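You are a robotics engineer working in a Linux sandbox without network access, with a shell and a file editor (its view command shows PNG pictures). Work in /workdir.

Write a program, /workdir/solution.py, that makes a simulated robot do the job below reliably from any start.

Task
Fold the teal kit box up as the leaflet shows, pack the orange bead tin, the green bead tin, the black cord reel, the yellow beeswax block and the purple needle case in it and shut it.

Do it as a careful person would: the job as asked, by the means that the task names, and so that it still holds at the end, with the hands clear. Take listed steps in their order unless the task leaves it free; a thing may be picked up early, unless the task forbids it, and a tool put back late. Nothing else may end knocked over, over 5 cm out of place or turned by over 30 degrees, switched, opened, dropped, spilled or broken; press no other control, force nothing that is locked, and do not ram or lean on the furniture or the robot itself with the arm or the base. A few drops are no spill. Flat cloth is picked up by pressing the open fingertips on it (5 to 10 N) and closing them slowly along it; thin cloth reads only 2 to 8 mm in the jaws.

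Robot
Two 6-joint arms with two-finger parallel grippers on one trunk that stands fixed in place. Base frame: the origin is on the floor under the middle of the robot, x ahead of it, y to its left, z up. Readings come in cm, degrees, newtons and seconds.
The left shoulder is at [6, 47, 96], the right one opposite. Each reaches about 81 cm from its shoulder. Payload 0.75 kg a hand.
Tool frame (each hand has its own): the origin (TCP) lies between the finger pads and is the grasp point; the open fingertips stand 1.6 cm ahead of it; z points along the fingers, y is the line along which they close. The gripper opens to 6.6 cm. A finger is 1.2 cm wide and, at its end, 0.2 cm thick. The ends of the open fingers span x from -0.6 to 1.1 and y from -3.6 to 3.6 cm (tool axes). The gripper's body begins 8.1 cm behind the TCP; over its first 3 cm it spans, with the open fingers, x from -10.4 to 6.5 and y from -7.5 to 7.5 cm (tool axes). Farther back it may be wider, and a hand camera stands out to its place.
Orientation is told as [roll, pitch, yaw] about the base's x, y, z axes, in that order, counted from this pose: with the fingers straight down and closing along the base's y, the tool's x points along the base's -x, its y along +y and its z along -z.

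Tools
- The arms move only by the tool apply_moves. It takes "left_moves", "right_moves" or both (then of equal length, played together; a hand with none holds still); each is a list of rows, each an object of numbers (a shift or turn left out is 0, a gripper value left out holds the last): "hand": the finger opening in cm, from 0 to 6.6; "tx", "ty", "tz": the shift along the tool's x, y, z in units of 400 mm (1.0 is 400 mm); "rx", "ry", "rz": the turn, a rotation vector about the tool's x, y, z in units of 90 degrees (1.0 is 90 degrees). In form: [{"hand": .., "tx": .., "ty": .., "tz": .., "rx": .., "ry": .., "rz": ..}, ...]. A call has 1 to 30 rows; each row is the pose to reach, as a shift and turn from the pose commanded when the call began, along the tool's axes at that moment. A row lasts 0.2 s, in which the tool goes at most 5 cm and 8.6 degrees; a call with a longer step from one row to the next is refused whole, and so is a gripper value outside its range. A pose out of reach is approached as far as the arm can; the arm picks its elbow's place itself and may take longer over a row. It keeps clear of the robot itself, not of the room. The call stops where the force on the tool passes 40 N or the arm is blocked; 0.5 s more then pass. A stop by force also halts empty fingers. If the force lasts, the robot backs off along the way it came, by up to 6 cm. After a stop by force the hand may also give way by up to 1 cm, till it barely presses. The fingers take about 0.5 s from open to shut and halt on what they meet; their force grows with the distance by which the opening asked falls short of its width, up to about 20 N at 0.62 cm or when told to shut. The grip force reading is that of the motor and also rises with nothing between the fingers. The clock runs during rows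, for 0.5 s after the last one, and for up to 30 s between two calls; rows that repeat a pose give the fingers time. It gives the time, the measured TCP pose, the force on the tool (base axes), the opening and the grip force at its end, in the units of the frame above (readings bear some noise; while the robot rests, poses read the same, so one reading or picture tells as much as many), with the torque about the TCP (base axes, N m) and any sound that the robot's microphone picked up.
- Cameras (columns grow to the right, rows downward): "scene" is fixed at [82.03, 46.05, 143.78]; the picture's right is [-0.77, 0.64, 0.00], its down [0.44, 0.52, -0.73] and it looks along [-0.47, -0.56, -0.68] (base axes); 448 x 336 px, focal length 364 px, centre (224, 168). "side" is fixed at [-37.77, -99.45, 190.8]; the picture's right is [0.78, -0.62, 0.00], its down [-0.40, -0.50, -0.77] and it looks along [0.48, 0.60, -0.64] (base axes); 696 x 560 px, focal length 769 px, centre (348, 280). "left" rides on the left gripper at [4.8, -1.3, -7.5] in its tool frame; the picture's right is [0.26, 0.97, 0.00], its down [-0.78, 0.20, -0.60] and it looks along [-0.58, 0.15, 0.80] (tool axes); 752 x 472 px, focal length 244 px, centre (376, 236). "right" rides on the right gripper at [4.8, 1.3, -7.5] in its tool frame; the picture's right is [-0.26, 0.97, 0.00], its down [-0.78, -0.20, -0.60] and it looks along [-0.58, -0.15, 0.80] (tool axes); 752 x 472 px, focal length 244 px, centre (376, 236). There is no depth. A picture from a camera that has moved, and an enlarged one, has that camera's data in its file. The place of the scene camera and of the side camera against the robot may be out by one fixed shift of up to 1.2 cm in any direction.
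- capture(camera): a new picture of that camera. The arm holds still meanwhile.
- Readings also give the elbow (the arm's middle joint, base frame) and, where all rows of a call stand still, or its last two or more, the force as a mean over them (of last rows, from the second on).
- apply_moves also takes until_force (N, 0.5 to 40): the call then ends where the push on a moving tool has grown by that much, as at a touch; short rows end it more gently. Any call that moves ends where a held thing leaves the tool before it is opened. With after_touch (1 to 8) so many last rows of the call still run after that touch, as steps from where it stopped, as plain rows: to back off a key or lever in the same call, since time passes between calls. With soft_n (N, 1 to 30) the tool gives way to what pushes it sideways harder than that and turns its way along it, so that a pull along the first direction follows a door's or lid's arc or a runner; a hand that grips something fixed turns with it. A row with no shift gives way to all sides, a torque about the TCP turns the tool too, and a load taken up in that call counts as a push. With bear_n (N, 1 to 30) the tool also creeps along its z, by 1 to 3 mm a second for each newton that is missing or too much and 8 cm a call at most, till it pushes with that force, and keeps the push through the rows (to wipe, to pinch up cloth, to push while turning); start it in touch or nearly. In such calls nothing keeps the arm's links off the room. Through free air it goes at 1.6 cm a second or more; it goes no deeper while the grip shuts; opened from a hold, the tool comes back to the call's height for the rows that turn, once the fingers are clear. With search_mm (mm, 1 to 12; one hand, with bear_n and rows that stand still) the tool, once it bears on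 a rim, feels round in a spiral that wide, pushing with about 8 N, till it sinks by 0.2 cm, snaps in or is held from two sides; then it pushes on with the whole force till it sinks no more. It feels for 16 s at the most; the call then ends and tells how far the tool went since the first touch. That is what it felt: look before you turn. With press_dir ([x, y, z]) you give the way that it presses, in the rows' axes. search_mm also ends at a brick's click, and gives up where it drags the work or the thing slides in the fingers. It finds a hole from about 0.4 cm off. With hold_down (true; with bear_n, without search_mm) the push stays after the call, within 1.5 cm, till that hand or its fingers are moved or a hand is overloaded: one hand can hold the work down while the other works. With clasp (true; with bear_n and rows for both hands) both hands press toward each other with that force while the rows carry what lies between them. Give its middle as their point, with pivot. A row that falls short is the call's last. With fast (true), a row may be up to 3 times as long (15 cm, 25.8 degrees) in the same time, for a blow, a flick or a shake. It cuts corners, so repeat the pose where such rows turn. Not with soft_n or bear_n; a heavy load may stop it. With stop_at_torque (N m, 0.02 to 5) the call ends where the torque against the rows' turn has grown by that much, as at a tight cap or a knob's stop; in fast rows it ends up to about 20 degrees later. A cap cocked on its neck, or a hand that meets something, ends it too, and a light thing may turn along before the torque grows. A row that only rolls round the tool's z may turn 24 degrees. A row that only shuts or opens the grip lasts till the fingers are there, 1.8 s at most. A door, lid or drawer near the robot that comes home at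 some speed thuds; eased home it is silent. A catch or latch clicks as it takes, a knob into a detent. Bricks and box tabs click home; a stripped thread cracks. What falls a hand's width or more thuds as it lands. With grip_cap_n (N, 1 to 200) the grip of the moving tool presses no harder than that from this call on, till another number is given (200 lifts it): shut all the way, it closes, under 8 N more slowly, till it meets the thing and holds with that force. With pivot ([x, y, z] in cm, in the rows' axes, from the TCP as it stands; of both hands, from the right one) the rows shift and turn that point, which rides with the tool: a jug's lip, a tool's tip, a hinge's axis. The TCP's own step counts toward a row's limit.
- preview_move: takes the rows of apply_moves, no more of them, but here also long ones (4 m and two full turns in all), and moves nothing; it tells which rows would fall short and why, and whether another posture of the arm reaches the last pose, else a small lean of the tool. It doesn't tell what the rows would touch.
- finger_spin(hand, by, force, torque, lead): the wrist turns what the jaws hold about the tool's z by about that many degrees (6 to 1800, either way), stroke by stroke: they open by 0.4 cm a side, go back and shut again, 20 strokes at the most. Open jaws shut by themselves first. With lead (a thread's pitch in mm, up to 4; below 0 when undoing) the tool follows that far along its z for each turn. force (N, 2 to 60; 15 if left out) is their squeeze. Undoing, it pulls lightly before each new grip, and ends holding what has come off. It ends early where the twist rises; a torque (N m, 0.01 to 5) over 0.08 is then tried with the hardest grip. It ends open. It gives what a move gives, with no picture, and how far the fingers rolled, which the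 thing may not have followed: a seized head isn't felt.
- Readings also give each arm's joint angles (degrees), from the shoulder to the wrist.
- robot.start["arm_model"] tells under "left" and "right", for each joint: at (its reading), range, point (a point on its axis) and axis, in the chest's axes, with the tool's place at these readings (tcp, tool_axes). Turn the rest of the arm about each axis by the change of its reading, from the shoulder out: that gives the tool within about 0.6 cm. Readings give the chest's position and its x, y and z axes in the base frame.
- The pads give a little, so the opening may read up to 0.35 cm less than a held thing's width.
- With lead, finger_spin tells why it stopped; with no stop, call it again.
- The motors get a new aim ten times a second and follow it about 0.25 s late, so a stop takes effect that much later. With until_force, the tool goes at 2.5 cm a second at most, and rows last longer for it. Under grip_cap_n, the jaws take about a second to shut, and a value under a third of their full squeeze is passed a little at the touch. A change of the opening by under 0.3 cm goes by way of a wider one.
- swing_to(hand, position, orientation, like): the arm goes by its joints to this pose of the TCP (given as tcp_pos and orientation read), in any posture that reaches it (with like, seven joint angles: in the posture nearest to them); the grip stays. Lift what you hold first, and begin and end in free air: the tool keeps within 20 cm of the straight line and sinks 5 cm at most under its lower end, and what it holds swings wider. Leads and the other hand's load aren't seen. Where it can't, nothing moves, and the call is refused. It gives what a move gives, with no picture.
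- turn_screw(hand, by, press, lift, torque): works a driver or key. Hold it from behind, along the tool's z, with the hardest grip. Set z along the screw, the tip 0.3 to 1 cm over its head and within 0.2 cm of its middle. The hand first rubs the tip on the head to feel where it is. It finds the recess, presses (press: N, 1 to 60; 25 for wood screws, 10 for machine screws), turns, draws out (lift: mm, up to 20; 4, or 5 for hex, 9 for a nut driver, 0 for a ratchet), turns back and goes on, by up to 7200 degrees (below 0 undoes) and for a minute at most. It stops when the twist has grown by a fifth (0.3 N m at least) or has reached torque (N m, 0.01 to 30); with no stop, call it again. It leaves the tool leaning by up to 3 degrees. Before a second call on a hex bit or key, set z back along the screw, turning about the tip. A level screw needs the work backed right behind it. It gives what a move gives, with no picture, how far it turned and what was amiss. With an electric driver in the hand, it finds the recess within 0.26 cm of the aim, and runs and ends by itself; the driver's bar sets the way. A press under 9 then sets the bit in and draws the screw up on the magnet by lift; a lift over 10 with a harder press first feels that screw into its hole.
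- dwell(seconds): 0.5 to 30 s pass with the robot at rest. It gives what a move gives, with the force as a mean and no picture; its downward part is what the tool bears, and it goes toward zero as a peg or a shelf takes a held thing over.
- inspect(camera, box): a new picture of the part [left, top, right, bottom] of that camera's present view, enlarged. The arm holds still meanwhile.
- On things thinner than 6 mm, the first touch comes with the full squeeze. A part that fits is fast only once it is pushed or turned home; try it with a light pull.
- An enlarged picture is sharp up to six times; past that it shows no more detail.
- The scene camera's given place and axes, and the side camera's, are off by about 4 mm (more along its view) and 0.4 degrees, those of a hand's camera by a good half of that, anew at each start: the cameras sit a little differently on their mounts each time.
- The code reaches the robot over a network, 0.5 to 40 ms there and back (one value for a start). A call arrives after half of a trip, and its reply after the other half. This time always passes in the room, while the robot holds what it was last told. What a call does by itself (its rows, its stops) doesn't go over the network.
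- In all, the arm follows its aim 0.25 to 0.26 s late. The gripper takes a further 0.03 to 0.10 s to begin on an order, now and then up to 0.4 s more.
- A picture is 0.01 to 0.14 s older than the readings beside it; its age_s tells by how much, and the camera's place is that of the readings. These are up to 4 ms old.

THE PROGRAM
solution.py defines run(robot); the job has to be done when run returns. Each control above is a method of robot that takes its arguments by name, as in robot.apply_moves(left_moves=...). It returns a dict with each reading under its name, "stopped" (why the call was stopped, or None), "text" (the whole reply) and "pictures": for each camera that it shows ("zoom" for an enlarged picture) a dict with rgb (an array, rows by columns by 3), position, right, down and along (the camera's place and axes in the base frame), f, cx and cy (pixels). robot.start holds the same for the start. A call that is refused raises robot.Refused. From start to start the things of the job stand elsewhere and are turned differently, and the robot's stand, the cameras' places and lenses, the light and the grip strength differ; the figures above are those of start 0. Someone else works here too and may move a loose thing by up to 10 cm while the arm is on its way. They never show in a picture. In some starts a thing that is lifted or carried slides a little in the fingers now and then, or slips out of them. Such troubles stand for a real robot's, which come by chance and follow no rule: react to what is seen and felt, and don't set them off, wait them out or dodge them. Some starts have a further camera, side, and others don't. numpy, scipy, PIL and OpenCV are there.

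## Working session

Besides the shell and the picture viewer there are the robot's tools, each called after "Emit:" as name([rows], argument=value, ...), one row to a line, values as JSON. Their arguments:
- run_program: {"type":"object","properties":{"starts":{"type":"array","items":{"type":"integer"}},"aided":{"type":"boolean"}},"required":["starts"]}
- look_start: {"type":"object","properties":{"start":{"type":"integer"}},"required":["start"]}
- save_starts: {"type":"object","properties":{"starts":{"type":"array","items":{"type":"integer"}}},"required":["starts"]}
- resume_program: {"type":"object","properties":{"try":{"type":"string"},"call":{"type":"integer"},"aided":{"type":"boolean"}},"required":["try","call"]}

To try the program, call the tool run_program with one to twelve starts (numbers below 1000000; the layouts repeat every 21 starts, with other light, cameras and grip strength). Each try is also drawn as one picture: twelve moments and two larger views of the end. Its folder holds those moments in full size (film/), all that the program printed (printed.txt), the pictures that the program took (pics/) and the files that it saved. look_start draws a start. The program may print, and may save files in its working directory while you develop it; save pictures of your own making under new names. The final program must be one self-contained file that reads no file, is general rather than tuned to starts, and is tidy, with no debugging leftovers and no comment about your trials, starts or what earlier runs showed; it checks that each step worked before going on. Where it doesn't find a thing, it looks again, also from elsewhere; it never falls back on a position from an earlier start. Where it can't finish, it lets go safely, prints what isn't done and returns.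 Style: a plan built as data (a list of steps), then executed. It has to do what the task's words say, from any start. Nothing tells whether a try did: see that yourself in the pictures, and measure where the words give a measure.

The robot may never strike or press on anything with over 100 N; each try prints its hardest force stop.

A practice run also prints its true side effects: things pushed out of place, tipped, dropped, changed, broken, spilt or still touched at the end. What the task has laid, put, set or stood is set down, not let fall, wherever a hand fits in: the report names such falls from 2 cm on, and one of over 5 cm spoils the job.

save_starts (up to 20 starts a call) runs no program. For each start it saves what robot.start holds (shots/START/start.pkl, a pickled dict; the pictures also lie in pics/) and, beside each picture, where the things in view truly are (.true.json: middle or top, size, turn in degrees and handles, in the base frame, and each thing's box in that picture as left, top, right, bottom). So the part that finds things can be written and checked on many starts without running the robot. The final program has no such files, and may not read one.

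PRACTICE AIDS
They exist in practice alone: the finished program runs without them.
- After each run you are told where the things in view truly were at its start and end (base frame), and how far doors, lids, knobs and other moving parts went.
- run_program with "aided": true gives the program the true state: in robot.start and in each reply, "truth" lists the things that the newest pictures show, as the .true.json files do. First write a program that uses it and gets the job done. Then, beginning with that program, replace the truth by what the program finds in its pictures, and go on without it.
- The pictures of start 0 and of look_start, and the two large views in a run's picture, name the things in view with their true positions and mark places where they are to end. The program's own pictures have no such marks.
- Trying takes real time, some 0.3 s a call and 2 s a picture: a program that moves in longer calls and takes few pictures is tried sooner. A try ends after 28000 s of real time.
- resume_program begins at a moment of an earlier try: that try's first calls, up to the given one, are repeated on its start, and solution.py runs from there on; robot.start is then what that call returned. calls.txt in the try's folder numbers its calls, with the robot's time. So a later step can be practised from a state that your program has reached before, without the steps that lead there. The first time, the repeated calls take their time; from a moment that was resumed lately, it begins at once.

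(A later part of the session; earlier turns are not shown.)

```bash
cd /workdir && cat src/b_box.py
```

```text
# ---------------------------------------------------------------- the box model

def rectangle(half, near, far):
    return [(-half, near), (half, near), (half, far), (-half, far)]


def blank_panels():
    """name: (parent, a point of the crease, the direction away from it, outlines) in the flat blank."""
    tabs = [[(s * 3.05, -15.5), (s * 3.25, -15.8), (s * 6.45, -15.8), (s * 6.6, -15.5)] for s in (1, -1)]
    panels = {
        'base': (None, (0, 0), (0, 1), [rectangle(8.65, -6.4, 6.4)]),
        'front wall': ('base', (0, -6.4), (0, -1), [rectangle(8.8, -10.7, -6.4)]),
        'wall top': ('front wall', (0, -10.7), (0, -1), [rectangle(8.43, -11.35, -10.7)]),
        'inner wall': ('wall top', (0, -11.35), (0, -1),
                       [[(-8.15, -15.5), (8.15, -15.5), (8.42, -11.35), (-8.42, -11.35)]] + tabs),
        'back wall': ('base', (0, 6.4), (0, 1), [rectangle(8.75, 6.4, 10.75)]),
        'lid': ('back wall', (0, 10.75), (0, 1), [rectangle(8.2, 10.75, 22.55)]),
        'flap': ('lid', (0, 22.55), (0, 1), [[(-7.8, 22.55), (7.8, 22.55), (6.6, 26.15), (-6.6, 26.15)]]),
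    }
    for name, s in (('left', -1), ('right', 1)):
        for part, parent, point, away, outline in (
                ('side', 'base', (8.65, 0), (1, 0), [(8.65, -6.1), (13, -6.1), (13, 6.15), (8.65, 6.15)]),
                ('front ear', name + ' side', (10.8, -6.1), (0, -1),
                 [(8.95, -6.1), (8.95, -11.65), (11.85, -11.65), (12.85, -9.7), (12.85, -6.1)]),
                ('back ear', name + ' side', (10.8, 6.15), (0, 1),
                 [(8.95, 6.15), (8.95, 11.2), (11.8, 11.2), (12.85, 9.25), (12.85, 6.15)]),
                ('wing', 'lid', (8.2, 18), (1, 0),
                 [(8.2, 11.45), (9.4, 11.9), (10.3, 12.95), (11.75, 15.35), (11.75, 20.65), (8.2, 21.95)])):
            mirror = np.array([s, 1])
            panels[f'{name} {part}'] = (parent, mirror * point, mirror * away, [mirror * outline])
    return panels


PANELS = blank_panels()
NAMES = list(PANELS)
SLOT = {name: i + 2 for i, name in enumerate(NAMES) if i}  # a state is x, y, yaw and the creases' angles
STATE = len(NAMES) + 2


def blank_shapes():
    """Points along the card's edges, points on its faces, and the planes that bound each piece."""
    edges, faces, planes, owners = [], [], [], []
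    for i, (_, _, _, outlines) in enumerate(PANELS.values()):
        for outline in outlines:
            corners = np.array(outline, float)
            bounds = [(0, 0, 1, CARD), (0, 0, -1, 0)]
            for a, b in zip(corners, np.roll(corners, -1, 0)):
                length = norm(b - a)
                along = (b - a) / length
                out = np.array([along[1], -along[0]])
                out *= np.sign(out @ (a - corners.mean(0)))
                bounds.append((*out, 0, out @ a))
                if length > 1:
                    edges += [(i, *(a + along * t), z, *along, 0) for z in (0, CARD)
                              for t in np.linspace(0.3, length - 0.3, int(length / 0.55))]
            grid = np.mgrid[-12.6:13:1.4, -15.1:26:1.4].reshape(2, -1).T
            inside = np.all([grid @ bound[:2] < bound[3] for bound in bounds[2:]], 0)
            faces += [(i, *point, CARD / 2) for point in grid[inside]]
            planes.append(bounds + bounds[-1:] * (8 - len(bounds)))
            owners.append(i)
    return np.array(edges), np.array(faces), np.array(planes), np.array(owners)


def carried_by():
    """Entry [i, j] tells whether panel i turns with crease j."""
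    table = np.eye(len(NAMES), dtype=bool)
    for i, name in enumerate(NAMES[1:], 1):
        table[i] |= table[NAMES.index(PANELS[name][0])]
    return table


EDGES, FACES, PLANES, PLANE_PANEL = blank_shapes()
EDGE_PANEL = EDGES[:, 0].astype(int)
CARRIED = carried_by()


class Box:
    """The box in one state: where each panel, crease and edge lies."""

    def __init__(self, state):
        self.state = np.array(state, float)
        self.origin, self.axes = on_table(self.state), turn(UP * self.state[2])
        rots, shifts, pivots, hinges = [self.axes], [self.origin], [self.origin], [UP]
        for name in NAMES[1:]:
            parent, point, away, _ = PANELS[name]
            rot, shift = rots[NAMES.index(parent)], shifts[NAMES.index(parent)]
            point = np.array([*point, CARD / 2])
            pivots.append(shift + rot @ point)
            hinges.append(rot @ [away[1], -away[0], 0])
            rots.append(turn(hinges[-1] * self[name]) @ rot)
            shifts.append(pivots[-1] - rots[-1] @ point)
        self.rots, self.shifts, self.pivots, self.hinges = map(np.array, (rots, shifts, pivots, hinges))

    def __getitem__(self, name):
        return self.state[SLOT[name]]

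    def folded(self, angles):
        state = self.state.copy()
        for name, angle in angles.items():
            state[SLOT[name]] = angle
        return Box(state)

    @property
    def place(self):
        return self.state[:3]

    def moved(self, place):
        return Box([*place, *self.state[3:]])

    def at(self, x, y, z=0.0):
        return self.origin + self.axes @ [x, y, z]

    def points(self, table):
        panel = table[:, 0].astype(int)
        return np.einsum('nij,nj->ni', self.rots[panel], table[:, 1:4]) + self.shifts[panel]

    def shows_face(self, eye, rays):
        """Which rays meet a teal face first, rather than a brown edge or nothing."""
        normals = np.einsum('pij,pkj->kpi', self.rots[PLANE_PANEL], PLANES[..., :3])
        depth = PLANES[..., 3].T + np.sum(normals * (self.shifts[PLANE_PANEL] - eye), 2)
        slope = normals.astype(np.float32) @ rays.T.astype(np.float32) + np.float32(1e-9)
        reach = depth.astype(np.float32)[..., None] / slope
        entries = np.where(slope < 0, reach, np.float32(0))
        entry, leave = entries.max(0), np.where(slope > 0, reach, np.float32(1e6)).min(0)
        hit = np.where((entry < leave) & (entry > 0), entry, np.inf)
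        return np.where(entries[:2].max(0) == entry, hit, np.inf).min(0) < np.minimum(hit.min(0) + 1e-4, 1e5)


# ---------------------------------------------------------------- seeing the box

FINGER_OUTLINES = (np.array([(-9, 128), (90, 148), (303, 151), (304, 190), (186, 414), (120, 480), (-9, 480)]),
                   np.array([(456, 192), (615, 273), (760, 297), (760, 480), (495, 480), (481, 440), (439, 215)]))
HAND_LENS = 244.0, np.array([376.0, 236.0])
CAMERA_WOBBLE = np.array([0.03] * 3 + [0.0015] * 3)
ARM_DOUBT = np.array([0.04, 0.03, 0.03, 0.07, 0.07, 0.07, 0.2, 0.2, 0.25, 0.005, 0.005, 0.005])


def finger_outlines(side):
    """The open fingers' outlines in a hand camera, as slopes of the rays."""
    return [(outline - HAND_LENS[1]) / HAND_LENS[0] * [1 if side == 'left' else -1, 1] for outline in FINGER_OUTLINES]


class View:
    """A picture, and the camera's pose as far as the arm's errors are known."""

    def __init__(self, picture, arm=None):
        self.arm, self.f, self.centre = arm, picture['f'], np.array([picture['cx'], picture['cy']]) - 0.5
        self.rgb = cv2.GaussianBlur(picture['rgb'].astype(np.float32), (0, 0), 0.8)
        self.teal = self.rgb[..., 1:].mean(2) - self.rgb[..., 0]
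        self.clear = np.ones(self.teal.shape, np.float32)
        self.eye, self.axes, self.wobble = np.array(picture['position']), camera_axes(picture), np.zeros(6)
        if arm:
            cv2.fillPoly(self.clear, [np.int32(o * self.f + self.centre) for o in finger_outlines(arm.side)], 0)
            rot = self.axes @ arm.mount[1].T
            self.joints = inverse(arm.side, self.eye - rot @ arm.mount[0], rot)[0]
            self.pose_camera()
        is_teal = self.teal > 0.22 * self.rgb[..., 1] + 2
        self.card = np.where(is_teal, 1, np.where(self.rgb.max(2) < 60, 0, -1)).astype(np.float32) * self.clear

    def pose_camera(self):
        arm = self.arm
        tcp, self.tool, self.pivots, self.hinges = forward(arm.side, self.joints + arm.errors[:6])
        self.eye = tcp + self.tool @ (arm.mount[0] + arm.errors[6:9] + self.wobble[:3])
        self.axes = self.tool @ turn(np.degrees(arm.errors[9:] + self.wobble[3:])) @ arm.mount[1]

    def project(self, points):
        local = (points - self.eye) @ self.axes
        depth = np.maximum(local[..., 2], 0.1)
        return self.centre + self.f * local[..., :2] / depth[..., None], depth

    def rays(self, pixels):
        return np.concatenate([(pixels - self.centre) / self.f, np.ones_like(pixels[..., :1])], -1) @ self.axes.T

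    @staticmethod
    def sample(image, pixels):
        return cv2.remap(image, np.clip(pixels, -9, 9999).astype(np.float32), None, cv2.INTER_LINEAR)

    def colours(self, points):
        """The colours at a grid of points; not a number where they can't be seen."""
        pixels, depth = self.project(points)
        seen = (self.sample(self.clear, pixels) > 0.99) & (depth > 5)
        return np.where(seen[..., None], self.sample(self.rgb, pixels) + 8, np.nan)

    def match(self, box, radius, chosen=slice(None)):
        """Looks for the card's visible edges within a distance of where the model has them."""
        index = np.arange(len(EDGES))[chosen]
        points = box.points(EDGES[index])
        pixels, depth = self.project(points)
        along = self.project(points + 0.1 * np.einsum('nij,nj->ni', box.rots[EDGE_PANEL[index]], EDGES[index, 4:]))[0] - pixels
        length = norm(along, axis=1) + 1e-9
        across = along[:, ::-1] * [1, -1] / length[:, None]
        keep = (depth > 4) & (length * depth > 0.035 * self.f) & (self.sample(self.clear, pixels[None])[0] > 0.99)
        index, pixels, depth, across = index[keep], pixels[keep], depth[keep], across[keep]
        faces = box.shows_face(self.eye, self.rays(np.concatenate([pixels - 0.7 * across, pixels + 0.7 * across])))
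        sign = faces[:len(index)].astype(int) - faces[len(index):]
        index, pixels, depth, across = (a[sign != 0] for a in (index, pixels, depth, across * sign[:, None]))
        if not len(index):
            return Matches(self, index, pixels, across, np.zeros(0, bool))
        span = max(2.0, radius * self.f / np.median(depth))
        steps = np.arange(-np.ceil(span) - 2, np.ceil(span) + 2.1, 0.5)
        line = pixels[:, None] + across[:, None] * steps[:, None]
        teal, clear = self.sample(self.teal, line), self.sample(self.clear, line) > 0.99
        drop = teal[:, :-4] - teal[:, 4:]
        inner = np.pad(teal, ((0, 0), (2, 2)), 'edge')
        inner, outer = inner[:, :-8], inner[:, 8:]
        real = (inner > 8) & (inner - outer > 0.6 * (inner + 12)) & clear[:, :-4] & clear[:, 4:]
        peak = real[:, 1:-1] & (drop[:, 1:-1] >= drop[:, :-2]) & (drop[:, 1:-1] > drop[:, 2:])
        best = np.where(peak, abs(steps[3:-3]), np.inf).argmin(1)
        rows = np.arange(len(index))
        before, top, after = (drop[rows, best + k] for k in range(3))
        offset = steps[3:-3][best] + 0.25 * (before - after) / np.minimum(before - 2 * top + after, -1e-6)
        return Matches(self, index, pixels + across * offset[:, None], across, peak[rows, best])


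class Matches(NamedTuple):
    """Edge points that a view should show, where they were seen, and which were found at all."""
    view: View
    index: np.ndarray
    pixels: np.ndarray
    across: np.ndarray
    found: np.ndarray

    def misfit(self, box):
        """Distances of the found edges from the model's, and their slopes by state and by arm error."""
        view, index, across = self.view, self.index[self.found], self.across[self.found]
        points = box.points(EDGES[index])
        pixels, depth = view.project(points)
        error = np.sum((pixels - self.pixels[self.found]) * across, 1) * depth / view.f
        normal = np.column_stack([across, -np.sum(across * (pixels - view.centre), 1) / view.f]) @ view.axes.T

        def by_turn(pivots, hinges):
            return np.cross(points, normal) @ hinges.T - normal @ np.cross(hinges, pivots).T

        by_state = np.radians(by_turn(box.pivots, box.hinges)) * CARRIED[EDGE_PANEL[index]]
        by_arm = [by_turn(view.pivots, view.hinges), normal @ view.tool, by_turn(view.eye[None], view.tool.T)]
        return error, np.column_stack([normal[:, :2], by_state]), -np.column_stack(by_arm)


def adjust(box, matches, prior, doubt, scale, wobble=CAMERA_WOBBLE, arms=(), rounds=3):
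    """Robust least squares over the box's state, each view's wobble and, if given, the arms' errors."""
    first_view = STATE + 12 * len(arms)
    sigma = np.concatenate([doubt, *[ARM_DOUBT] * len(arms), *[wobble] * len(matches)])
    for _ in range(rounds):
        now = np.concatenate([box.state - prior, *[arm.errors for arm in arms], *[m.view.wobble for m in matches]])
        information, pull = np.diag(sigma ** -2.0), now / sigma ** 2
        for k, match in enumerate(matches):
            error, by_state, by_arm = match.misfit(box)
            slopes = np.zeros((len(error), len(sigma)))
            slopes[:, :STATE], slopes[:, first_view + 6 * k:first_view + 6 * k + 6] = by_state, by_arm[:, 6:]
            if match.view.arm in arms:
                first = STATE + 12 * arms.index(match.view.arm)
                slopes[:, first:first + 12] = by_arm
            weighted = slopes.T / (1 + (error / scale) ** 2) / max(0.12, scale) ** 2
            information += weighted @ slopes
            pull += weighted @ error
        change = -np.linalg.solve(information, pull)
        box = Box(box.state + change[:STATE])
        for k, arm in enumerate(arms):
            arm.errors = arm.errors + change[STATE + 12 * k:STATE + 12 * k + 12]
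        for k, match in enumerate(matches):
            match.view.wobble = match.view.wobble + change[first_view + 6 * k:first_view + 6 * k + 6]
            match.view.pose_camera()
    return box, np.sqrt(np.diag(np.linalg.inv(information)))[:STATE]


def refine(box, views, prior, doubt, radii=(1.6, 0.8, 0.4, 0.2), **options):
    """Draws the model onto the edges in the pictures, from coarse to fine."""
    for radius in radii:
        box, spread = adjust(box, [view.match(box, radius) for view in views], prior, doubt, radius / 3, **options)
    return box, spread


def agreement(box, views, radius=0.13, chosen=slice(None)):
    """For each panel, how many edge points are found, and how many should be."""
    matches = [view.match(box, radius, chosen) for view in views]
    panels = np.concatenate([EDGE_PANEL[m.index] for m in matches])
    found = np.concatenate([m.found for m in matches])
    return np.bincount(panels, found, len(NAMES)), np.bincount(panels, None, len(NAMES))


def merit(box, views, radius=0.13, chosen=slice(None)):
    found, due = agreement(box, views, radius, chosen)
    return found.sum() - 0.4 * due.sum()


def search(box, views, span, yaw_span=180, count=3):
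    """Places near the box's where its shape best covers the teal in the pictures."""
    shape = box.moved((0, 0, 0)).points(FACES)

    def scan(points, middle, reach, step, yaws):
        shifts = np.mgrid[-reach:reach + 0.1:step, -reach:reach + 0.1:step, 0:1].reshape(3, -1).T + [*middle, 0]
        results = []
        for yaw in yaws:
            spots = points @ turn(UP * yaw).T + shifts[:, None]
            cover = sum(view.sample(view.card, view.project(spots)[0]).sum(1) for view in views)
            results.append((cover.max(), *shifts[cover.argmax(), :2], wrap(yaw)))
        return sorted(results, reverse=True)

    rough = []
    for _, *place in scan(shape[::3], box.state[:2], span, 2.0, box.state[2] + np.arange(-yaw_span, yaw_span + 1, 10.0)):
        if len(rough) < count and all(abs(wrap(place[2] - other[2])) > 25 for other in rough):
            rough.append(place)
    return [box.moved(scan(shape, place[:2], 2.1, 0.7, place[2] + np.arange(-9, 10, 3.0))[0][1:]) for place in rough]


def guess_creases(box, views, names, doubt):
    """Tries other angles for some creases and keeps the state that fits best."""
    chosen = CARRIED[EDGE_PANEL][:, [NAMES.index(name) for name in names]].any(1) & (np.arange(len(EDGES)) % 2 == 0)
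    ticks = np.arange(0, 111, (5, 11, 18)[min(len(names), 3) - 1])
    trials = [box.folded(dict(zip(names, angles)))
              for angles in np.stack(np.meshgrid(*[ticks] * len(names)), -1).reshape(-1, len(names))]
    trials.sort(key=lambda trial: -merit(trial, views, 0.15 + 0.15 * len(names), chosen))
    fits = [refine(trial, views, trial.state, doubt, (0.6, 0.3, 0.2))[0] for trial in trials[:len(names) + 1]]
    best = max(fits, key=lambda fit: merit(fit, views))
    gain = agreement(best, views)[0].sum() - agreement(box, views)[0].sum()
    return best if gain > 2 and merit(best, views) > merit(box, views) else box


def fit_box(box, views, doubt):
    """The state that fits the pictures, its spread, and the share of due edges that were found."""
    prior = box.state
    fits = [refine(box, views, prior, doubt, radii)[0] for radii in ((1.6, 0.8, 0.4, 0.2), (0.5, 0.3, 0.2))]
    box = max(fits, key=lambda fit: merit(fit, views))
    groups = [['left side'], ['right side'], ['front wall', 'wall top', 'inner wall'], ['back wall', 'lid']]
    groups += [[name] for name in NAMES if name.endswith(('ear', 'wing', 'flap'))]
    for group in groups:
        found, due = agreement(box, views)
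        names = [name for name in group if doubt[SLOT[name]] > 5]
        panels = [NAMES.index(name) for name in group]
        if names and any(found[i] < 0.6 * due[i] + 1 for i in panels if NAMES[i] != 'wall top'):
            box = guess_creases(box, views, names, doubt)
    box, spread = refine(box, views, box.state, doubt, (0.2,))
    found, due = agreement(box, views)
    return box, spread, found.sum() / max(due.sum(), 60)
```

```bash
cd /workdir && cat src/c_room.py
```

```text
# ---------------------------------------------------------------- seeing the table and the things

class Thing(NamedTuple):
    """Its hue and vividness are the angle and length of its tint; the slot is its place in the box."""
    name: str
    length: float
    width: float
    height: float
    hue: tuple
    vivid: tuple
    slot: tuple

    @property
    def radius(self):
        return self.length / 2 if self.length == self.width else np.hypot(self.length, self.width) / 2


THINGS = [Thing('yellow beeswax block', 4.0, 2.8, 1.8, (-79, 12), (0.45, 3), (-3.7, -2.0, 0)),
          Thing('purple needle case', 5.8, 2.0, 1.7, (66, 20), (0.25, 3), (3.0, -2.0, 0)),
          Thing('orange bead tin', 3.7, 3.7, 2.0, (-22, 20), (0.3, 3), (-4.1, 2.2, 90)),
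          Thing('green bead tin', 3.7, 3.7, 2.0, (-153, 14), (0.3, 3), (4.1, 2.2, 90)),
          Thing('black cord reel', 3.0, 3.0, 2.2, (-50, 15), (0.13, 0.4), (0, 2.5, 0))]


def grid_points(corner, shape, cell, height):
    xs, ys = np.mgrid[:shape[0], :shape[1]] * cell
    return np.dstack([xs + corner[0], ys + corner[1], np.full(shape, TABLE + height)])


class TopView:
    """Pictures merged into one from straight above, in colours relative to the bare table's."""

    def __init__(self, views, points, bare):
        layers = [np.full(points.shape, np.nan)]
        for view in views:
            table = view.colours(bare[None])[0]
            if np.isfinite(table[:, 0]).sum() > 15:
                layers.append(np.log(view.colours(points) / np.nanmedian(table, 0)))
        count = np.isfinite(layers).sum(0)
        logs = np.nan_to_num(np.take_along_axis(np.sort(layers, 0), count[None] // 2, 0)[0])
        tint = logs[..., 0] - logs[..., 1] + 1j * (logs[..., 2] - logs[..., 1])
        self.points, self.seen = points, count[..., 0] > 0
        self.hue, self.vivid, self.light = np.degrees(np.angle(tint)), abs(tint), logs.max(2)
        self.teal = (abs(wrap(self.hue - 168)) < 16) & (self.vivid > 0.1)
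        self.odd = (self.vivid > 0.11) | (self.light < -0.7)

    def like(self, thing):
        in_range = (self.vivid > thing.vivid[0]) & (self.vivid < thing.vivid[1]) & (self.light > -0.9)
        return np.exp(-0.5 * (wrap(self.hue - thing.hue[0]) / thing.hue[1]) ** 2) * in_range


def disc(outer, inner=-1.0):
    size = int(outer)
    distance = np.hypot(*np.mgrid[-size:size + 1, -size:size + 1])
    kernel = (distance <= outer) & (distance > inner)
    return kernel / kernel.sum()


def spot_thing(thing, top, allowed):
    """Where a patch of the thing's colour and size stands alone, if anywhere."""
    cell = top.points[1, 0, 0] - top.points[0, 0, 0]
    like, ring = top.like(thing), disc((thing.radius + 1.3) / cell, (thing.radius + 0.5) / cell)
    score = cv2.filter2D(like, -1, disc(thing.width * 0.42 / cell))
    score = allowed * (score - cv2.filter2D(like + 0.7 * (top.odd & ~top.teal), -1, ring))
    if score.max() < 0.22:
        return None
    best = ndimage.label(score > 0.85 * score.max())[0]
    return top.points[best == best.flat[score.argmax()]].mean(0)[:2]


def measure_thing(thing, view, near, bare):
    """A thing's middle and the direction of its length, from its outline in a close picture."""
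    top = TopView([view], grid_points(near - 6, (120, 120), 0.1, thing.height / 2), bare)
    distance = norm(top.points[..., :2] - near, axis=2)
    solid = ndimage.binary_fill_holes(top.odd & ~top.teal & (distance < thing.radius + 1.5))
    labels = ndimage.label(ndimage.binary_opening(solid, disc(4) > 0))[0]
    votes = np.bincount(labels.ravel(), (distance < thing.width / 2).ravel())[1:]
    if not votes.any():
        return None
    blob = labels == votes.argmax() + 1
    middle, sides, angle = cv2.minAreaRect(top.points[blob][:, :2].astype(np.float32))
    fits = all(-0.6 < seen - true < 2.0 for seen, true in zip(sorted(sides), (thing.width, thing.length)))
    if not fits or not top.seen[ndimage.binary_dilation(blob, iterations=2)].all():
        return None
    if max(THINGS, key=lambda other: top.like(other)[blob].sum()) is not thing:
        return None
    return np.array([*middle, angle + 90 * (sides[1] > sides[0])])


# ---------------------------------------------------------------- the room

def block(xs, ys, zs):
    return [(x, y, z) for x in xs for y in ys for z in zs]


HAND_BODY = np.array(block((-2.7, 1.9), (-7.6, 7.6), (-7.1, -9.9)) + block((6.6,), (-3.3, 3.3), (-6.8,))
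                     + block((-11.9,), (-2.7, 2.7), (-9.2, -13.6)) + block((-4.3, 2.5), (0,), (-16, -23)))
WHOLE_HAND = np.concatenate([HAND_BODY, block((0,), (-3.4, 0, 3.4), (TIP, -1)) + block((0,), (-5.5, 0, 5.5), (-4, -7))
                             + block((-9, -6, 4), (-2.7, 2.7), (-8,))])
TABLE_EDGE, PLATFORM_EDGE, PLATFORM_TOP, MAST_FRONT = 24.5, 20.3, 83.3, 13.0
LEAFLET_SLOPE, CLUTTER_HEIGHT = 0.3, 9.0
MAP_CORNER, MAP_CELL, MAP_SHAPE = np.array([10.0, -40.0]), 0.25, (300, 440)
MAP_POINTS = grid_points(MAP_CORNER, MAP_SHAPE, MAP_CELL, 0)


def lookup(image, points):
    cells = ((points[..., :2] - MAP_CORNER) / MAP_CELL + 0.5).astype(int)
    return image[np.clip(cells[..., 0], 0, MAP_SHAPE[0] - 1), np.clip(cells[..., 1], 0, MAP_SHAPE[1] - 1)]


def distance_to(points, others):
    return KDTree(others[:, :2]).query(points[..., :2])[0]


class Room:
    """What stands in the way of the hands and of the box."""

    def __init__(self):
        self.to_clutter, self.far_edge = np.full(MAP_SHAPE, 50.0), np.full(MAP_SHAPE, 63.0)
        self.table = None

    def chart(self, views, box):
        """Maps the bare table and whatever large stands on it behind the box and to its left."""
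        x, y = MAP_POINTS[..., 0], MAP_POINTS[..., 1]
        to_box = distance_to(MAP_POINTS, box.points(FACES))
        top = TopView(views, MAP_POINTS, MAP_POINTS[(to_box > 2.5) & (to_box < 5.5) & (x > 25)][::9])
        white = (top.vivid > 0.06) & (abs(top.hue - 105) < 50)
        odd = (top.odd | white | ~top.seen) & (to_box > 1.8)
        labels = ndimage.label(ndimage.binary_closing(odd & ((x > 63) | (x > 28) & (y > 22)), iterations=2))[0]
        clutter = (np.bincount(labels.ravel()) * MAP_CELL ** 2 > 45)[labels] & (labels > 0)
        self.to_clutter = ndimage.distance_transform_edt(~clutter) * MAP_CELL
        edge = np.where(clutter & (x > 60), x, 76).min(0)
        self.far_edge = np.tile(ndimage.minimum_filter1d(edge, int(10 / MAP_CELL)), (MAP_SHAPE[0], 1))
        self.table = MAP_POINTS[~odd & (x > 25) & (x < 62) & (y > -24) & (self.to_clutter > 2)][::23]

    def bare(self, box):
        """Points of the table that the box doesn't cover."""
        return self.table[distance_to(self.table, box.points(FACES)) > 4]

    def leeway(self, side, tcp, rot):
        """How much room (about in cm) the arm has to spare in these poses, and its joint angles."""
        q, stretch = inverse(side, tcp, rot)
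        body = tcp[..., None, :] + HAND_BODY @ np.swapaxes(rot, -1, -2)
        x, height = body[..., 0], body[..., 2] - TABLE
        room = np.minimum.reduce([np.maximum(x - PLATFORM_EDGE, body[..., 2] - PLATFORM_TOP), x - MAST_FRONT,
                                  lookup(self.far_edge, body) + LEAFLET_SLOPE * height - x,
                                  np.maximum(lookup(self.to_clutter, body) - 1, height - CLUTTER_HEIGHT)]).min(-1)
        joints = np.degrees(np.minimum(q - JOINT_LOW, JOINT_HIGH - q)).min(-1) / 5
        on_top = np.maximum(tcp[..., 0] - TABLE_EDGE, tcp[..., 2] - TABLE - 3)
        return np.minimum.reduce([room, joints, on_top, 58.8 - stretch, stretch - 25]), q

    def leeway_at(self, side, ways, places):
        """The least leeway along waypoints that belong to something at the origin, at each place of it."""
        axes, origins = turn(places[:, 2:] * UP), places * [1, 1, 0]
        least, joints = np.full(len(places), 9.0), np.full((len(places), 6), np.nan)
        for way in ways:
            i = np.flatnonzero(least > -2)
            if len(i):
                room, q = self.leeway(side, origins[i] + axes[i] @ way.tcp, axes[i] @ way.rot)
                least[i] = np.minimum(least[i], np.where((abs(q - joints[i]) > 2.6).any(1), -9, room))
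                joints[i] = q
        return least

    def clearance(self, side, tcps, rots, box, floor=3.0):
        """The leeway in each pose of a way through free air, over the table's things and the box."""
        room, q = self.leeway(side, tcps, rots)
        hand = tcps[:, None] + WHOLE_HAND @ np.swapaxes(rots, -1, -2)
        room = np.minimum(room, hand[..., 2].min(1) - TABLE - floor)
        if box:
            room = np.minimum(room, KDTree(box.points(FACES)).query(hand)[0].min(1) - 1.2)
        return np.where(abs(np.diff(q, axis=0, prepend=q[:1])).max(1) > 2.6, -9, room)

    def gap_at(self, box, places):
        """How far the card stays from the clutter and the robot with the box at each place."""
        outline = box.moved(ZERO).points(EDGES[::11])
        points = outline @ np.swapaxes(turn(places[:, 2:] * UP), 1, 2) + (places * [1, 1, 0])[:, None]
        nearest = np.where(outline[:, 2] > TABLE + 2, PLATFORM_EDGE + 1, MAST_FRONT + 1)
        return np.minimum(lookup(self.to_clutter, points), points[..., 0] - nearest).min(1)


# ---------------------------------------------------------------- looking

BEST_PIXEL = np.array([376.0, 120.0])
HAND_PICTURE = np.array([752, 472])


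def clear_of_fingers(side, local):
    """Which points, given in a hand camera's axes, that camera can see."""
    clear = np.zeros(HAND_PICTURE[::-1], np.uint8)
    clear[8:-8, 8:-8] = 1
    cv2.fillPoly(clear, [np.int32(o * HAND_LENS[0] + HAND_LENS[1]) for o in finger_outlines(side)], 0)
    pixels = HAND_LENS[1] + HAND_LENS[0] * local[..., :2] / np.maximum(local[..., 2:], 0.1)
    pixels = np.clip(pixels, 0, HAND_PICTURE - 1).astype(int)
    return clear[pixels[..., 1], pixels[..., 0]] > 0


def zoom_box(arm, points):
    """The part of a hand camera's picture that just holds these points."""
    way = arm.where(ZERO)
    local = (points - way.point - way.rot @ arm.mount[0]) @ way.rot @ arm.mount[1]
    pixels = np.clip(HAND_LENS[1] + HAND_LENS[0] * local[:, :2] / np.maximum(local[:, 2:], 0.1), 0, HAND_PICTURE)
    half = HAND_PICTURE * np.clip(((np.ptp(pixels, axis=0) + 50) / HAND_PICTURE).max(), 0.35, 0.99) / 2
    middle = np.clip((pixels.min(0) + pixels.max(0)) / 2, half, HAND_PICTURE - half)
    return [int(value) for value in (*(middle - half), *(middle + half))]


class Lookouts:
    """Poses from which a hand's camera is aimed at one of some spots, with room to spare."""

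    def __init__(self, arm, room, box, spots, distances, slants):
        self.arm = arm
        ray = arm.mount[1] @ [*(BEST_PIXEL - HAND_LENS[1]) / HAND_LENS[0], 1]
        upright = aim_tool(-UP, Y) @ aim_tool(ray, Y).T
        tilts = turn([slant * level(way) for slant in slants for way in range(0, 360, 45 if slant else 360)])
        rots = (tilts[:, None] @ turn(np.arange(0, 360, 30)[:, None] * UP) @ upright).reshape(-1, 3, 3)
        sights = rots @ ray / norm(ray)
        eyes = np.concatenate([spot - distance * sights for spot in spots for distance in distances])
        rots, sights = (np.concatenate([a] * len(spots) * len(distances)) for a in (rots, sights))
        tcps = eyes - rots @ arm.mount[0]
        spare, joints = room.leeway(arm.side, tcps, rots)
        hand = tcps[:, None] + WHOLE_HAND @ np.swapaxes(rots, -1, -2)
        good = (spare > 2) & (hand[..., 2].min(1) > TABLE + 9)
        if box:
            good &= KDTree(box.points(FACES)).query(hand)[0].min(1) > 4
        if not good.any():
            raise Trouble(f'the {arm.side} hand has no place to look from')
        self.eyes, self.rots, self.sights, self.tcps, self.joints = (a[good] for a in (eyes, rots, sights, tcps, joints))

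    def sees(self, points):
        """Which of the points each pose has in view."""
        return clear_of_fingers(self.arm.side, (points - self.eyes[:, None]) @ (self.rots @ self.arm.mount[1]))

    @property
    def effort(self):
        return abs(self.joints - self.arm.joints).max(1)

    def way(self, i):
        return Way(self.tcps[i], self.rots[i], ZERO)
```

```bash
cd /workdir && cat src/d_tasks.py
```

```text
# ---------------------------------------------------------------- the tasks

class Section:
    """The upright plane across a crease; a spot in it is (outward from the crease, above the table).

    At a positive tilt the hand leans inward and its outer finger is the higher one.
    `flip` is 1 or -1 and tells which way round the hand is turned.
    """

    def __init__(self, box, at, out, flip):
        self.origin, self.out, self.flip = box.at(*at), box.axes @ [*out, 0], flip

    def middle(self, spot, tilt, grip=None, press=0, offset=0):
        rot = turn(np.cross(self.out, UP) * tilt) @ aim_tool(-UP, -self.out * self.flip)
        return Way(self.origin + self.out * spot[0] + UP * spot[1], rot, TIPS + Y * self.flip * offset, grip, -UP * press)

    def inner(self, spot, tilt, width, press=0):
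        return self.middle(spot, tilt, width, press, width / 2)

    def outer(self, spot, tilt, width, press=0):
        return self.middle(spot, tilt, width, press, -width / 2)

    def tips(self, arm):
        """Where the inner and the outer fingertip really are."""
        points = [arm.where(TIPS + Y * self.flip * side * arm.width / 2).point for side in (1, -1)]
        return (np.array(points) - self.origin) @ np.column_stack([self.out, UP])


def along_card(*links, face=CARD / 2):
    """The spot on the card's outer face at the end of (length, angle) links from a crease."""
    spot, direction = np.array([0, CARD / 2]), 0
    for length, angle in links:
        direction += angle
        spot = spot + length * heading(direction)
    return spot + face * heading(direction - 90)


class Task:
    """Something to be done to the box, attempted until `done` holds for what the cameras show.

    `course` gives, for each arm, the waypoints that decide where the box has to stand,
    and `outcome` the angles that the creases should have afterwards.
    """
    choices, outcome, tries = (1, -1), {}, 4

    def course(self, box, choice):
        return {}


class Fold(Task):
    """Levers a panel up and well past its goal, so that it springs back to it.

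    The inner fingertip pins the card down behind the crease while the outer finger, bearing on
    the panel's edge, rises and closes. The higher the panel already stands, the farther back
    the pin can be and the farther the stroke can go, so it takes two or three goes.
    """
    tries, STEEP = 8, 42

    def __init__(self, name, creases, at, out, length, peak, least, rest, overhang=0.0, dwell=0):
        self.name, self.creases, self.at, self.out, self.length = name, creases, at, out, length
        self.peak, self.least, self.overhang, self.dwell = peak, least, overhang, dwell
        self.outcome = dict(zip(creases, rest))

    def angle(self, box):
        return sum(box[name] for name in self.creases)

    def done(self, job):
        return self.angle(job.box) >= self.least

    def course(self, box, flip):
        section, edge = Section(box, self.at, self.out, flip), self.length + 0.5
        return {'left': [section.outer((edge + self.overhang, 8), -4, WIDE), section.outer((edge + self.overhang, 0), -4, WIDE),
                         section.inner((edge - WIDE, CARD), self.STEEP, WIDE), section.inner((-4.6, CARD), self.STEEP, 2)]}

    def attempt(self, job, flip):
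        arm, section, angle = job.left, Section(job.box, self.at, self.out, flip), self.angle(job.box)
        overhang = self.overhang * (angle < 20)
        edge = along_card((self.length, angle))[0] + overhang
        above = section.outer((edge + 0.6, 8 + 2 * self.overhang), -4.5, WIDE)
        job.travel(arm, above)
        if angle < 12:
            pin, tilt = self.feel_edge(job, section, edge)
        else:
            pin, tilt = max(edge + 0.3 - WIDE, -5), 0
            arm.move(above, section.outer((edge + 0.6, 1.5), 0, WIDE))
            arm.move(section.inner((pin, 0.45), 0, WIDE), step=0.5, hold=1)
            arm.bear(section.inner((pin, CARD), 0, WIDE), press=20, hold=3)
        if angle < 6:
            self.lever(job, section, pin, tilt, angle, 26)
            angle, tilt = 5, self.level_tips(job, section, pin, tilt)
        goal = min(self.peak, 72 if angle < 20 else 130 if pin > -3.2 else 180)
        self.lever(job, section, pin, tilt, angle, goal)
        arm.rise(9 + 2 * self.overhang)
        if goal == self.peak:
            self.least, self.dwell = self.least - 2, min(30, self.dwell + 10)
        return {self.creases[0]: 0.58 * (goal - 13)}

    def feel_edge(self, job, section, edge):
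        """Slides the outer fingertip along the table up to the edge, then sets the inner one down."""
        arm, reach = job.left, edge + 0.6
        arm.move(section.outer((reach, 1), -4.5, 6.3))
        arm.move(section.outer((reach, 0.15), -4.5, 6.3), step=0.4, hold=1)
        arm.bear(section.outer((reach, 0), -4.5, 6.3), press=2, hold=2)
        for nudge in (1.3, 0.5, 0.5, 0.5):
            if section.tips(arm)[1, 0] < edge:
                break
            arm.bear(*[section.outer((reach - nudge * t, 0), -4.5, 6.3) for t in (0.3, 0.6, 1)], press=2, hold=2)
            reach -= nudge
        arm.bear(section.outer((reach, 0), -3.4, 6.3), section.inner((reach - 6.3, CARD), -2.4, 6.3), press=10, hold=1)
        return reach - 6.3, self.level_tips(job, section, reach - 6.3, -2.4)

    @staticmethod
    def level_tips(job, section, pin, tilt):
        """The tilt at which the inner fingertip is on the card and the outer one on the table."""
        arm = job.left
        for _ in range(3):
            arm.bear(section.inner((pin, CARD), tilt, arm.way.grip), press=20, hold=3)
            step = np.diff(section.tips(arm)[:, 1])[0] + CARD - 0.02
            job.note('level', step, section.tips(arm))
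            if abs(step) < 0.05:
                break
            tilt -= np.clip(np.degrees(step / arm.width), -1, 1)
        return tilt

    def stroke(self, pin, tilt, first, last):
        """The hand's tilts and openings, row by row, that turn the panel from one angle to another."""
        angles = np.linspace(first, last, 80)
        edge = np.array([along_card((self.length, angle)) for angle in angles]) - (pin, CARD)
        up_pad = edge[0] @ heading(tilt + 90)
        up_pad = np.interp(angles, [first, first + 30], [up_pad, min(up_pad, 1.2)])
        tilts = np.minimum(self.STEEP, bearing(edge.T) - np.degrees(np.arcsin(up_pad / norm(edge, axis=1))))
        by_pad = np.sum(edge.T * (heading(tilts) - 0.087 * heading(tilts + 90)), 0)
        by_tip = np.sum(edge.T * heading(angles - 90), 0) / np.maximum(0.5, cos(angles - 90 - tilts))
        widths = np.where(angles > tilts + 85, np.maximum(by_pad, by_tip), by_pad)
        rows = np.cumsum(np.maximum(abs(np.gradient(tilts)) / np.where(tilts < 1, 0.8, 2.5), abs(np.gradient(widths)) / 0.2))
        picks = np.searchsorted(rows, np.arange(rows[-1], 0, -1)[::-1])
        return tilts[picks], widths[picks]

    def lever(self, job, section, pin, tilt, first, last):
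        """One stroke and back, with the pin held down throughout."""
        arm, (tilts, widths) = job.left, self.stroke(pin, tilt, first, last)
        narrowest = widths[-1] - (0.3 if last > 80 else 1)
        grips = narrowest + np.floor(np.maximum(0, widths - 0.7 - narrowest) / 0.32) * 0.32
        ways = [section.inner((pin, CARD + 0.2 * sin(max(t, 0))), t, w).opened(grip) for t, w, grip in zip(tilts, widths, grips)]
        arm.bear(section.inner((pin, CARD), tilt, widths[0]).opened(grips[0]), press=20, hold=3, grip_cap_n=12 if first < 20 else 18)
        job.note('shut', section.tips(arm))
        arm.bear(*ways, press=22, pull=-section.out * 5 * (last > 30), hold=4)
        job.note('stroke', last, widths[-1], section.tips(arm))
        if self.dwell and last == self.peak:
            arm.wait(self.dwell)
        opening = [(tilts[-1], w) for w in np.arange(WIDE, arm.width, -0.9)[::-1]]
        arm.bear(*[section.inner((pin, CARD), t, w) for t, w in opening + [(12 if last > 30 else tilt + 1, WIDE)]], press=14, hold=1)


class Ear(Task):
    """One fingertip stands on the base like a compass's point; the other sweeps the ear in."""
    PIVOT = (1.7, -4.0)
    SWEEP = densify([(136, 6.6, -16, 9), (105, 6.6, -16, 9), (80, 6.6, 3, 10), (76, 6.2, 6, 10), (66, 5.0, 13, 9),
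                     (56, 3.7, 16, 9), (43, 2.0, 18, 8), (27, 0.6, 20, -4)], (5.1, 0.48, 5, 4.1))

    def __init__(self, side, end, least, dwell):
        self.name, self.least, self.dwell = f'{side} {end} ear', least, dwell
        self.corner = np.array([-1 if side == 'left' else 1, -1 if end == 'front' else 1])
        self.outcome = {self.name: least + 3}

    def done(self, job):
        return job.box[self.name] >= self.least

    def ways(self, box, flip):
        inward, onward = box.axes @ X * -self.corner[0], box.axes @ Y * self.corner[1]
        pivot = box.at(*self.corner * (8.65, 6.1)) + inward * self.PIVOT[0] + onward * self.PIVOT[1]
        ways = []
        for angle, width, lean, tilt in self.SWEEP:
            out, ahead = inward * cos(angle) + onward * sin(angle), inward * sin(angle) - onward * cos(angle)
            rot = turn(np.cross(out, UP) * tilt) @ turn(np.cross(UP, ahead) * lean) @ aim_tool(-UP, -out * flip)
            ways.append(Way(pivot + UP * (0.3 + 0.6 * abs(sin(lean))), rot, TIPS + Y * flip * width / 2, width))
        return ways

    def course(self, box, flip):
        ways = self.ways(box, flip)
        return {'left': [ways[0].shifted(UP * 8), *ways[::6], ways[-1]]}

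    def attempt(self, job, flip):
        arm, ways = job.left, self.ways(job.box, flip)
        begin = 0 if job.box[self.name] < 15 else min(10, int(job.box[self.name] / 9))
        job.travel(arm, ways[begin].shifted(UP * 8))
        arm.move(ways[begin].shifted(UP * 1.5))
        arm.move(ways[begin], step=0.6, hold=1)
        arm.bear(ways[begin], press=20, hold=3)
        job.note('down', arm.where(ways[begin].tip).point - ways[begin].point)
        arm.bear(*ways[begin + 1:], press=20, hold=2)
        job.note('swept')
        if self.dwell:
            arm.wait(self.dwell)
        arm.bear(*ways[:14:-1], press=14)
        arm.rise(9)
        self.dwell = min(30, self.dwell + 12)
        return self.outcome


class RollOver(Task):
    """Rolls the wall top and the inner wall over the front ears and squeezes the tabs into their slots."""
    name, outcome = 'inner wall', {'front wall': 90, 'wall top': 80, 'inner wall': 100}
    PINCH_AT, PRESS_AT = 2.6, 3.45

    def done(self, job):
        return job.box['front wall'] > 80

    @staticmethod
    def spot(angles, at):
        return along_card(*zip((4.3, 0.65, at), angles))

    def course(self, box, flip):
        section = Section(box, (0, -6.4), (0, -1), flip)
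        return {'left': [section.middle((2, 13), 8), section.middle((-1, 6), 52), section.middle((-3.5, 5.5), -28),
                         section.middle((-3, 1.5), 0)]}

    def attempt(self, job, flip):
        arm, section = job.left, Section(job.box, (0, -6.4), (0, -1), flip)
        rest = np.array([job.box[name] for name in self.outcome])

        def bent(total):
            return rest + (total - rest.sum()) * np.array([0.42, 0.46, 0.12])

        def pinch(angles, grip, at=self.PINCH_AT, press=0):
            return section.outer(self.spot(angles, at), min(angles.sum(), 142) - 90, 0.3, press).opened(grip)

        job.travel(arm, pinch(rest, None, 8).shifted(UP))
        arm.move(pinch(rest, 3.5, 6), pinch(rest, 3.5), hold=1)
        arm.move(pinch(rest, 0), hold=2)
        job.note('grip', section.tips(arm))
        if arm.width < 0.08:
            return arm.rise(13)
        arm.move(*[pinch(bent(total), 0, press=2) for total in np.linspace(rest.sum(), 142, 6)], hold=1)
        job.note('turned', section.tips(arm))
        for table in ([(144, 0.1, 52, 0.65, 3), (150, 0.4, 42, 1.6, 4), (160, 0.9, 22, 2.5, 4)],
                      [(160, 0.9, 22, 2.5, 4), (160, 1.0, -30, 2.5, 4), (160, 1.0, -30, 0.85, 4)]):
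            arm.move(*[section.outer(self.spot(bent(total), self.PINCH_AT) - (drag, 0), tilt, width, press)
                       for total, drag, tilt, width, press in densify(table, (4, 9, 7, 0.55, 9))])
            job.note('outer', section.tips(arm))
        start = (*(self.spot(bent(160), self.PRESS_AT) - (1.0, 0)), -20, 0.85, 4)
        rows = [start, (*start[:2], 4, 0.85, 4), (*start[:2], 4, 5.3, 4)]
        for angles, drag, tilt, width, press in (((88, 78, 16), 1.7, 0, 5.3, 6), ((90, 85, 30), 1.9, -4, 4.6, 7),
                                                 ((90, 88, 47), 1.9, -4, 3.6, 7), ((90, 88, 60), 1.8, -4, 2.8, 5)):
            rows.append((*(self.spot(angles, self.PRESS_AT) - (drag, 0)), tilt, width, press))
        wall = rows[-1][0] + rows[-1][3]
        rows += [(wall - 1.9, 1.6, -5, 1.9, 2), (wall - 1.1, 1.7, -6, 1.1, 0)]
        for i in range(len(rows) - 1):
            arm.move(*[section.inner((r, z), tilt, width, press) for r, z, tilt, width, press
                       in densify(rows[i:i + 2], (0.6, 0.6, 7, 0.6, 9))[1:]])
            job.note('inner', section.tips(arm))
        for tilt, height in ((-6, 1.7), (-10, 2.1), (-16, 2.4)):
            arm.move(section.middle((wall - 0.5, height), tilt, 0), hold=3)
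            job.note('squeeze', section.tips(arm))
            if arm.width < 1.15:
                break
        arm.move(section.middle((wall - 0.5, 1.8), 8, 0, 4), section.middle((wall - 0.5, 1.7), 0, 0, 7), hold=2)
        job.note('square', section.tips(arm))
        locked = 0.5 < arm.width < 1.15
        arm.move(section.middle((wall - 0.5, 1.8), 0, 4), hold=1)
        arm.rise(12)
        return self.outcome if locked else {}


class SteadiedTask(Task):
    """Work on the back wall and the lid, while the right hand holds the front wall down."""

    @staticmethod
    def hold(box):
        along = box.axes @ [0, sin(54), -cos(54)]
        rot = max((aim_tool(along, box.axes @ X * flip) for flip in (1, -1)), key=lambda rot: rot[2, 0])
        return Way(box.at(5.8, -6.3, 4.45), rot, TIPS - X * 0.6, 3.5)

    def course(self, box, flip):
        hold = self.hold(box)
        return {'right': [hold.shifted(UP * 4 - 3 * hold.rot[:, 2]), hold],
                'left': self.left_course(Section(box, (-3, 6.4), (0, 1), flip))}

    def attempt(self, job, flip):
        hold = self.hold(job.box)
        clear = hold.shifted(UP * 4 - 3 * hold.rot[:, 2])
        job.travel(job.right, clear)
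        job.right.settle(hold.shifted(UP * 0.8), within=0.08, tries=4)
        job.right.move(hold.pushing(-UP * 12), hold=2)
        self.work(job, Section(job.box, (-3, 6.4), (0, 1), flip))
        job.right.move(hold.shifted(UP * 1.5), clear)
        return self.outcome


class RaiseBack(SteadiedTask):
    """Lifts the lid by its flap till the back wall stands upright, and eases it back."""
    name, outcome = 'back wall', {'back wall': 46, 'lid': 3}

    def done(self, job):
        return job.box['back wall'] >= 35

    @staticmethod
    def flap(section, lift, direction, at, grip=None):
        return section.middle(along_card((16.15, lift), (at, direction - lift), face=0), direction - 90, grip)

    def left_course(self, section):
        return [self.flap(section, *pose) for pose in ((0, 58, 8), (0, 58, 1.9), (46, 98, 1.9), (92, 138, 1.9))]

    def work(self, job, section):
        arm, box = job.left, job.box
        lift = bearing(along_card((4.35, box['back wall']), (11.8, box['lid'])))
        direction = max(58, box['back wall'] + box['lid'] + box['flap'])
        job.travel(arm, self.flap(section, lift, direction, 8).shifted(UP * 2), alone=False)
        arm.move(self.flap(section, lift, direction, 5.5, 3), self.flap(section, lift, direction, 1.9, 3), hold=1)
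        arm.move(self.flap(section, lift, direction, 1.9, 0), hold=2)
        job.note('grip', section.tips(arm))
        arm.move(*[self.flap(section, *pose, 1.9) for pose in np.linspace((lift, direction), (92, 138), 20)], hold=10)
        job.note('raised', section.tips(arm))
        arm.move(*[self.flap(section, *pose, 1.9) for pose in np.linspace((92, 138), (48, 101), 10)])
        arm.move(self.flap(section, 48, 101, 1.9, 4), hold=1)
        arm.move(self.flap(section, 48, 101, 8, WIDE))


class Shut(SteadiedTask):
    """Pushes the lid over from behind, bends the flap in ahead of it and presses the lid home."""
    name, outcome = 'lid', {'back wall': 90, 'lid': 90, 'flap': 90}
    # the lid's angle, the flap's, how far from their crease the two fingers bear, the back wall's give
    TUCK = ((44, 50, 2.2, 2.2, 0), (47, 70, 2.2, 2.2, 0), (49, 90, 2.2, 2.2, 0), (51, 106, 2.1, 2.2, 0.2),
            (60, 108, 2.1, 2.5, 0.4), (68, 106, 2.1, 3.0, 0.4), (74, 104, 2.0, 3.3, 0.4))
    # the outer fingertip's spot and the hand's tilt
    HOME = ((-7.8, 6.3, 19), (-7.9, 5.9, 18), (-8.2, 5.5, 10), (-8.5, 5.1, 2), (-8.7, 4.8, -6))

    def done(self, job):
        return job.box['back wall'] > 80 and job.box['back wall'] + job.box['lid'] > 175

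    @staticmethod
    def behind(section, lift, shift=(0, 0)):
        if lift > 90:
            spot = along_card((4.35, 90), (9.6, lift - 90))
        else:
            spot = 16.2 * heading(lift) - (0.05, np.interp(lift, [35, 75], [4, 2.2]))
        return section.outer(spot + shift, np.interp(lift, [100, 130], [0, -24]), 6.4)

    @staticmethod
    def astride(section, lid, flap, on_flap, on_lid, give):
        inner = along_card((4.35, 90), (11.8, lid), (on_flap, flap)) + (give, 0)
        outer = along_card((4.35, 90), (11.8 - on_lid, lid)) + (give, 0)
        return section.middle((inner + outer) / 2, bearing(outer - inner), norm(outer - inner))

    def left_course(self, section):
        return [self.behind(section, 38, (2, 11)), *[self.behind(section, lift) for lift in (38, 90, 130)],
                *[self.astride(section, *pose) for pose in self.TUCK[::3]], section.outer((-8.7, 4.5), -6, 3.6)]

    def work(self, job, section):
        arm, box = job.left, job.box
        lift = min(85, bearing(along_card((4.35, box['back wall']), (11.8, box['lid']))) - 8)
        job.travel(arm, self.behind(section, lift, (2, 11)), alone=False)
        arm.move(self.behind(section, lift, (2, 0)))
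        arm.move(*[self.behind(section, angle) for angle in np.linspace(lift, 130, 24)], hold=1)
        job.note('over', section.tips(arm))
        for pose in self.TUCK:
            arm.settle(self.astride(section, *pose), within=0.2, tries=1)
            job.note('tuck', section.tips(arm))
        width = arm.way.grip
        for reach, height, tilt in self.HOME:
            arm.settle(section.outer((reach, height), tilt, width), within=0.25, tries=1)
            job.note('home', section.tips(arm))
        arm.move(section.outer((-8.7, 4.5), -6, width, 5), hold=2)
        arm.wait(5)
        arm.move(section.outer((-8.7, 5.8), -6, width), hold=1)
        arm.rise(16)


class Pack(Task):
    """Puts a thing in its slot, by way of a nearer spot on the table if need be."""
    tries = 7

    def __init__(self, thing):
        self.thing, self.name = thing, thing.name

    def done(self, job):
        return job.inside(self.thing)

    def attempt(self, job, _):
        x, y, angle = self.thing.slot
        slots = np.array([(*job.box.at(x, y)[:2], job.box.place[2] + angle + half, 0) for half in (0, 180)])
        if not job.transfer(self.thing, slots, CARD):
            spots = job.free_spots(self.thing, job.box.points(FACES))
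            spots[:, 3] += norm(spots[:, :2] - (33, job.box.place[1] - 4), axis=1) / 2
            if not job.transfer(self.thing, spots, 0):
                raise Trouble(f'no hand can take the {self.name}')
        return {}


def side_panel(side):
    sign = -1 if side == 'left' else 1
    return Fold(f'{side} side', [f'{side} side'], (8.65 * sign, 0), (sign, 0), 4.35, 152, 84, [88])


def wing(side):
    sign = -1 if side == 'left' else 1
    return Fold(f'{side} wing', [f'{side} wing'], (8.2 * sign, 18), (sign, 0), 3.55, 152, 84, [87])


def make_plan():
    """The leaflet's steps and the packing; within a step the order is free."""
    sides = ('left', 'right')
    return [
        ('raise the sides', [side_panel(side) for side in sides]),
        ('turn the ears in', [Ear(side, 'front', 72, 0) for side in sides] + [Ear(side, 'back', 82, 12) for side in sides]),
        ('crease the wall top', [Fold('wall top', ['wall top', 'inner wall'], (0, -10.7), (0, -1), 4.8, 112, 40, [48, 0])]),
        ('raise the front wall', [Fold('front wall', ['front wall'], (0, -6.4), (0, -1), 4.42, 93, 42, [50], 1.3, 20)]),
        ('roll the inner wall over', [RollOver()]),
        ('turn the wings and the flap in', [wing(side) for side in sides]
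         + [Fold('flap', ['flap'], (0, 22.55), (0, 1), 3.6, 110, 48, [55])]),
        ('raise the back wall', [RaiseBack()]),
        *[(f'pack the {thing.name}', [Pack(thing)]) for thing in THINGS],
        ('shut the lid', [Shut()]),
    ]
```

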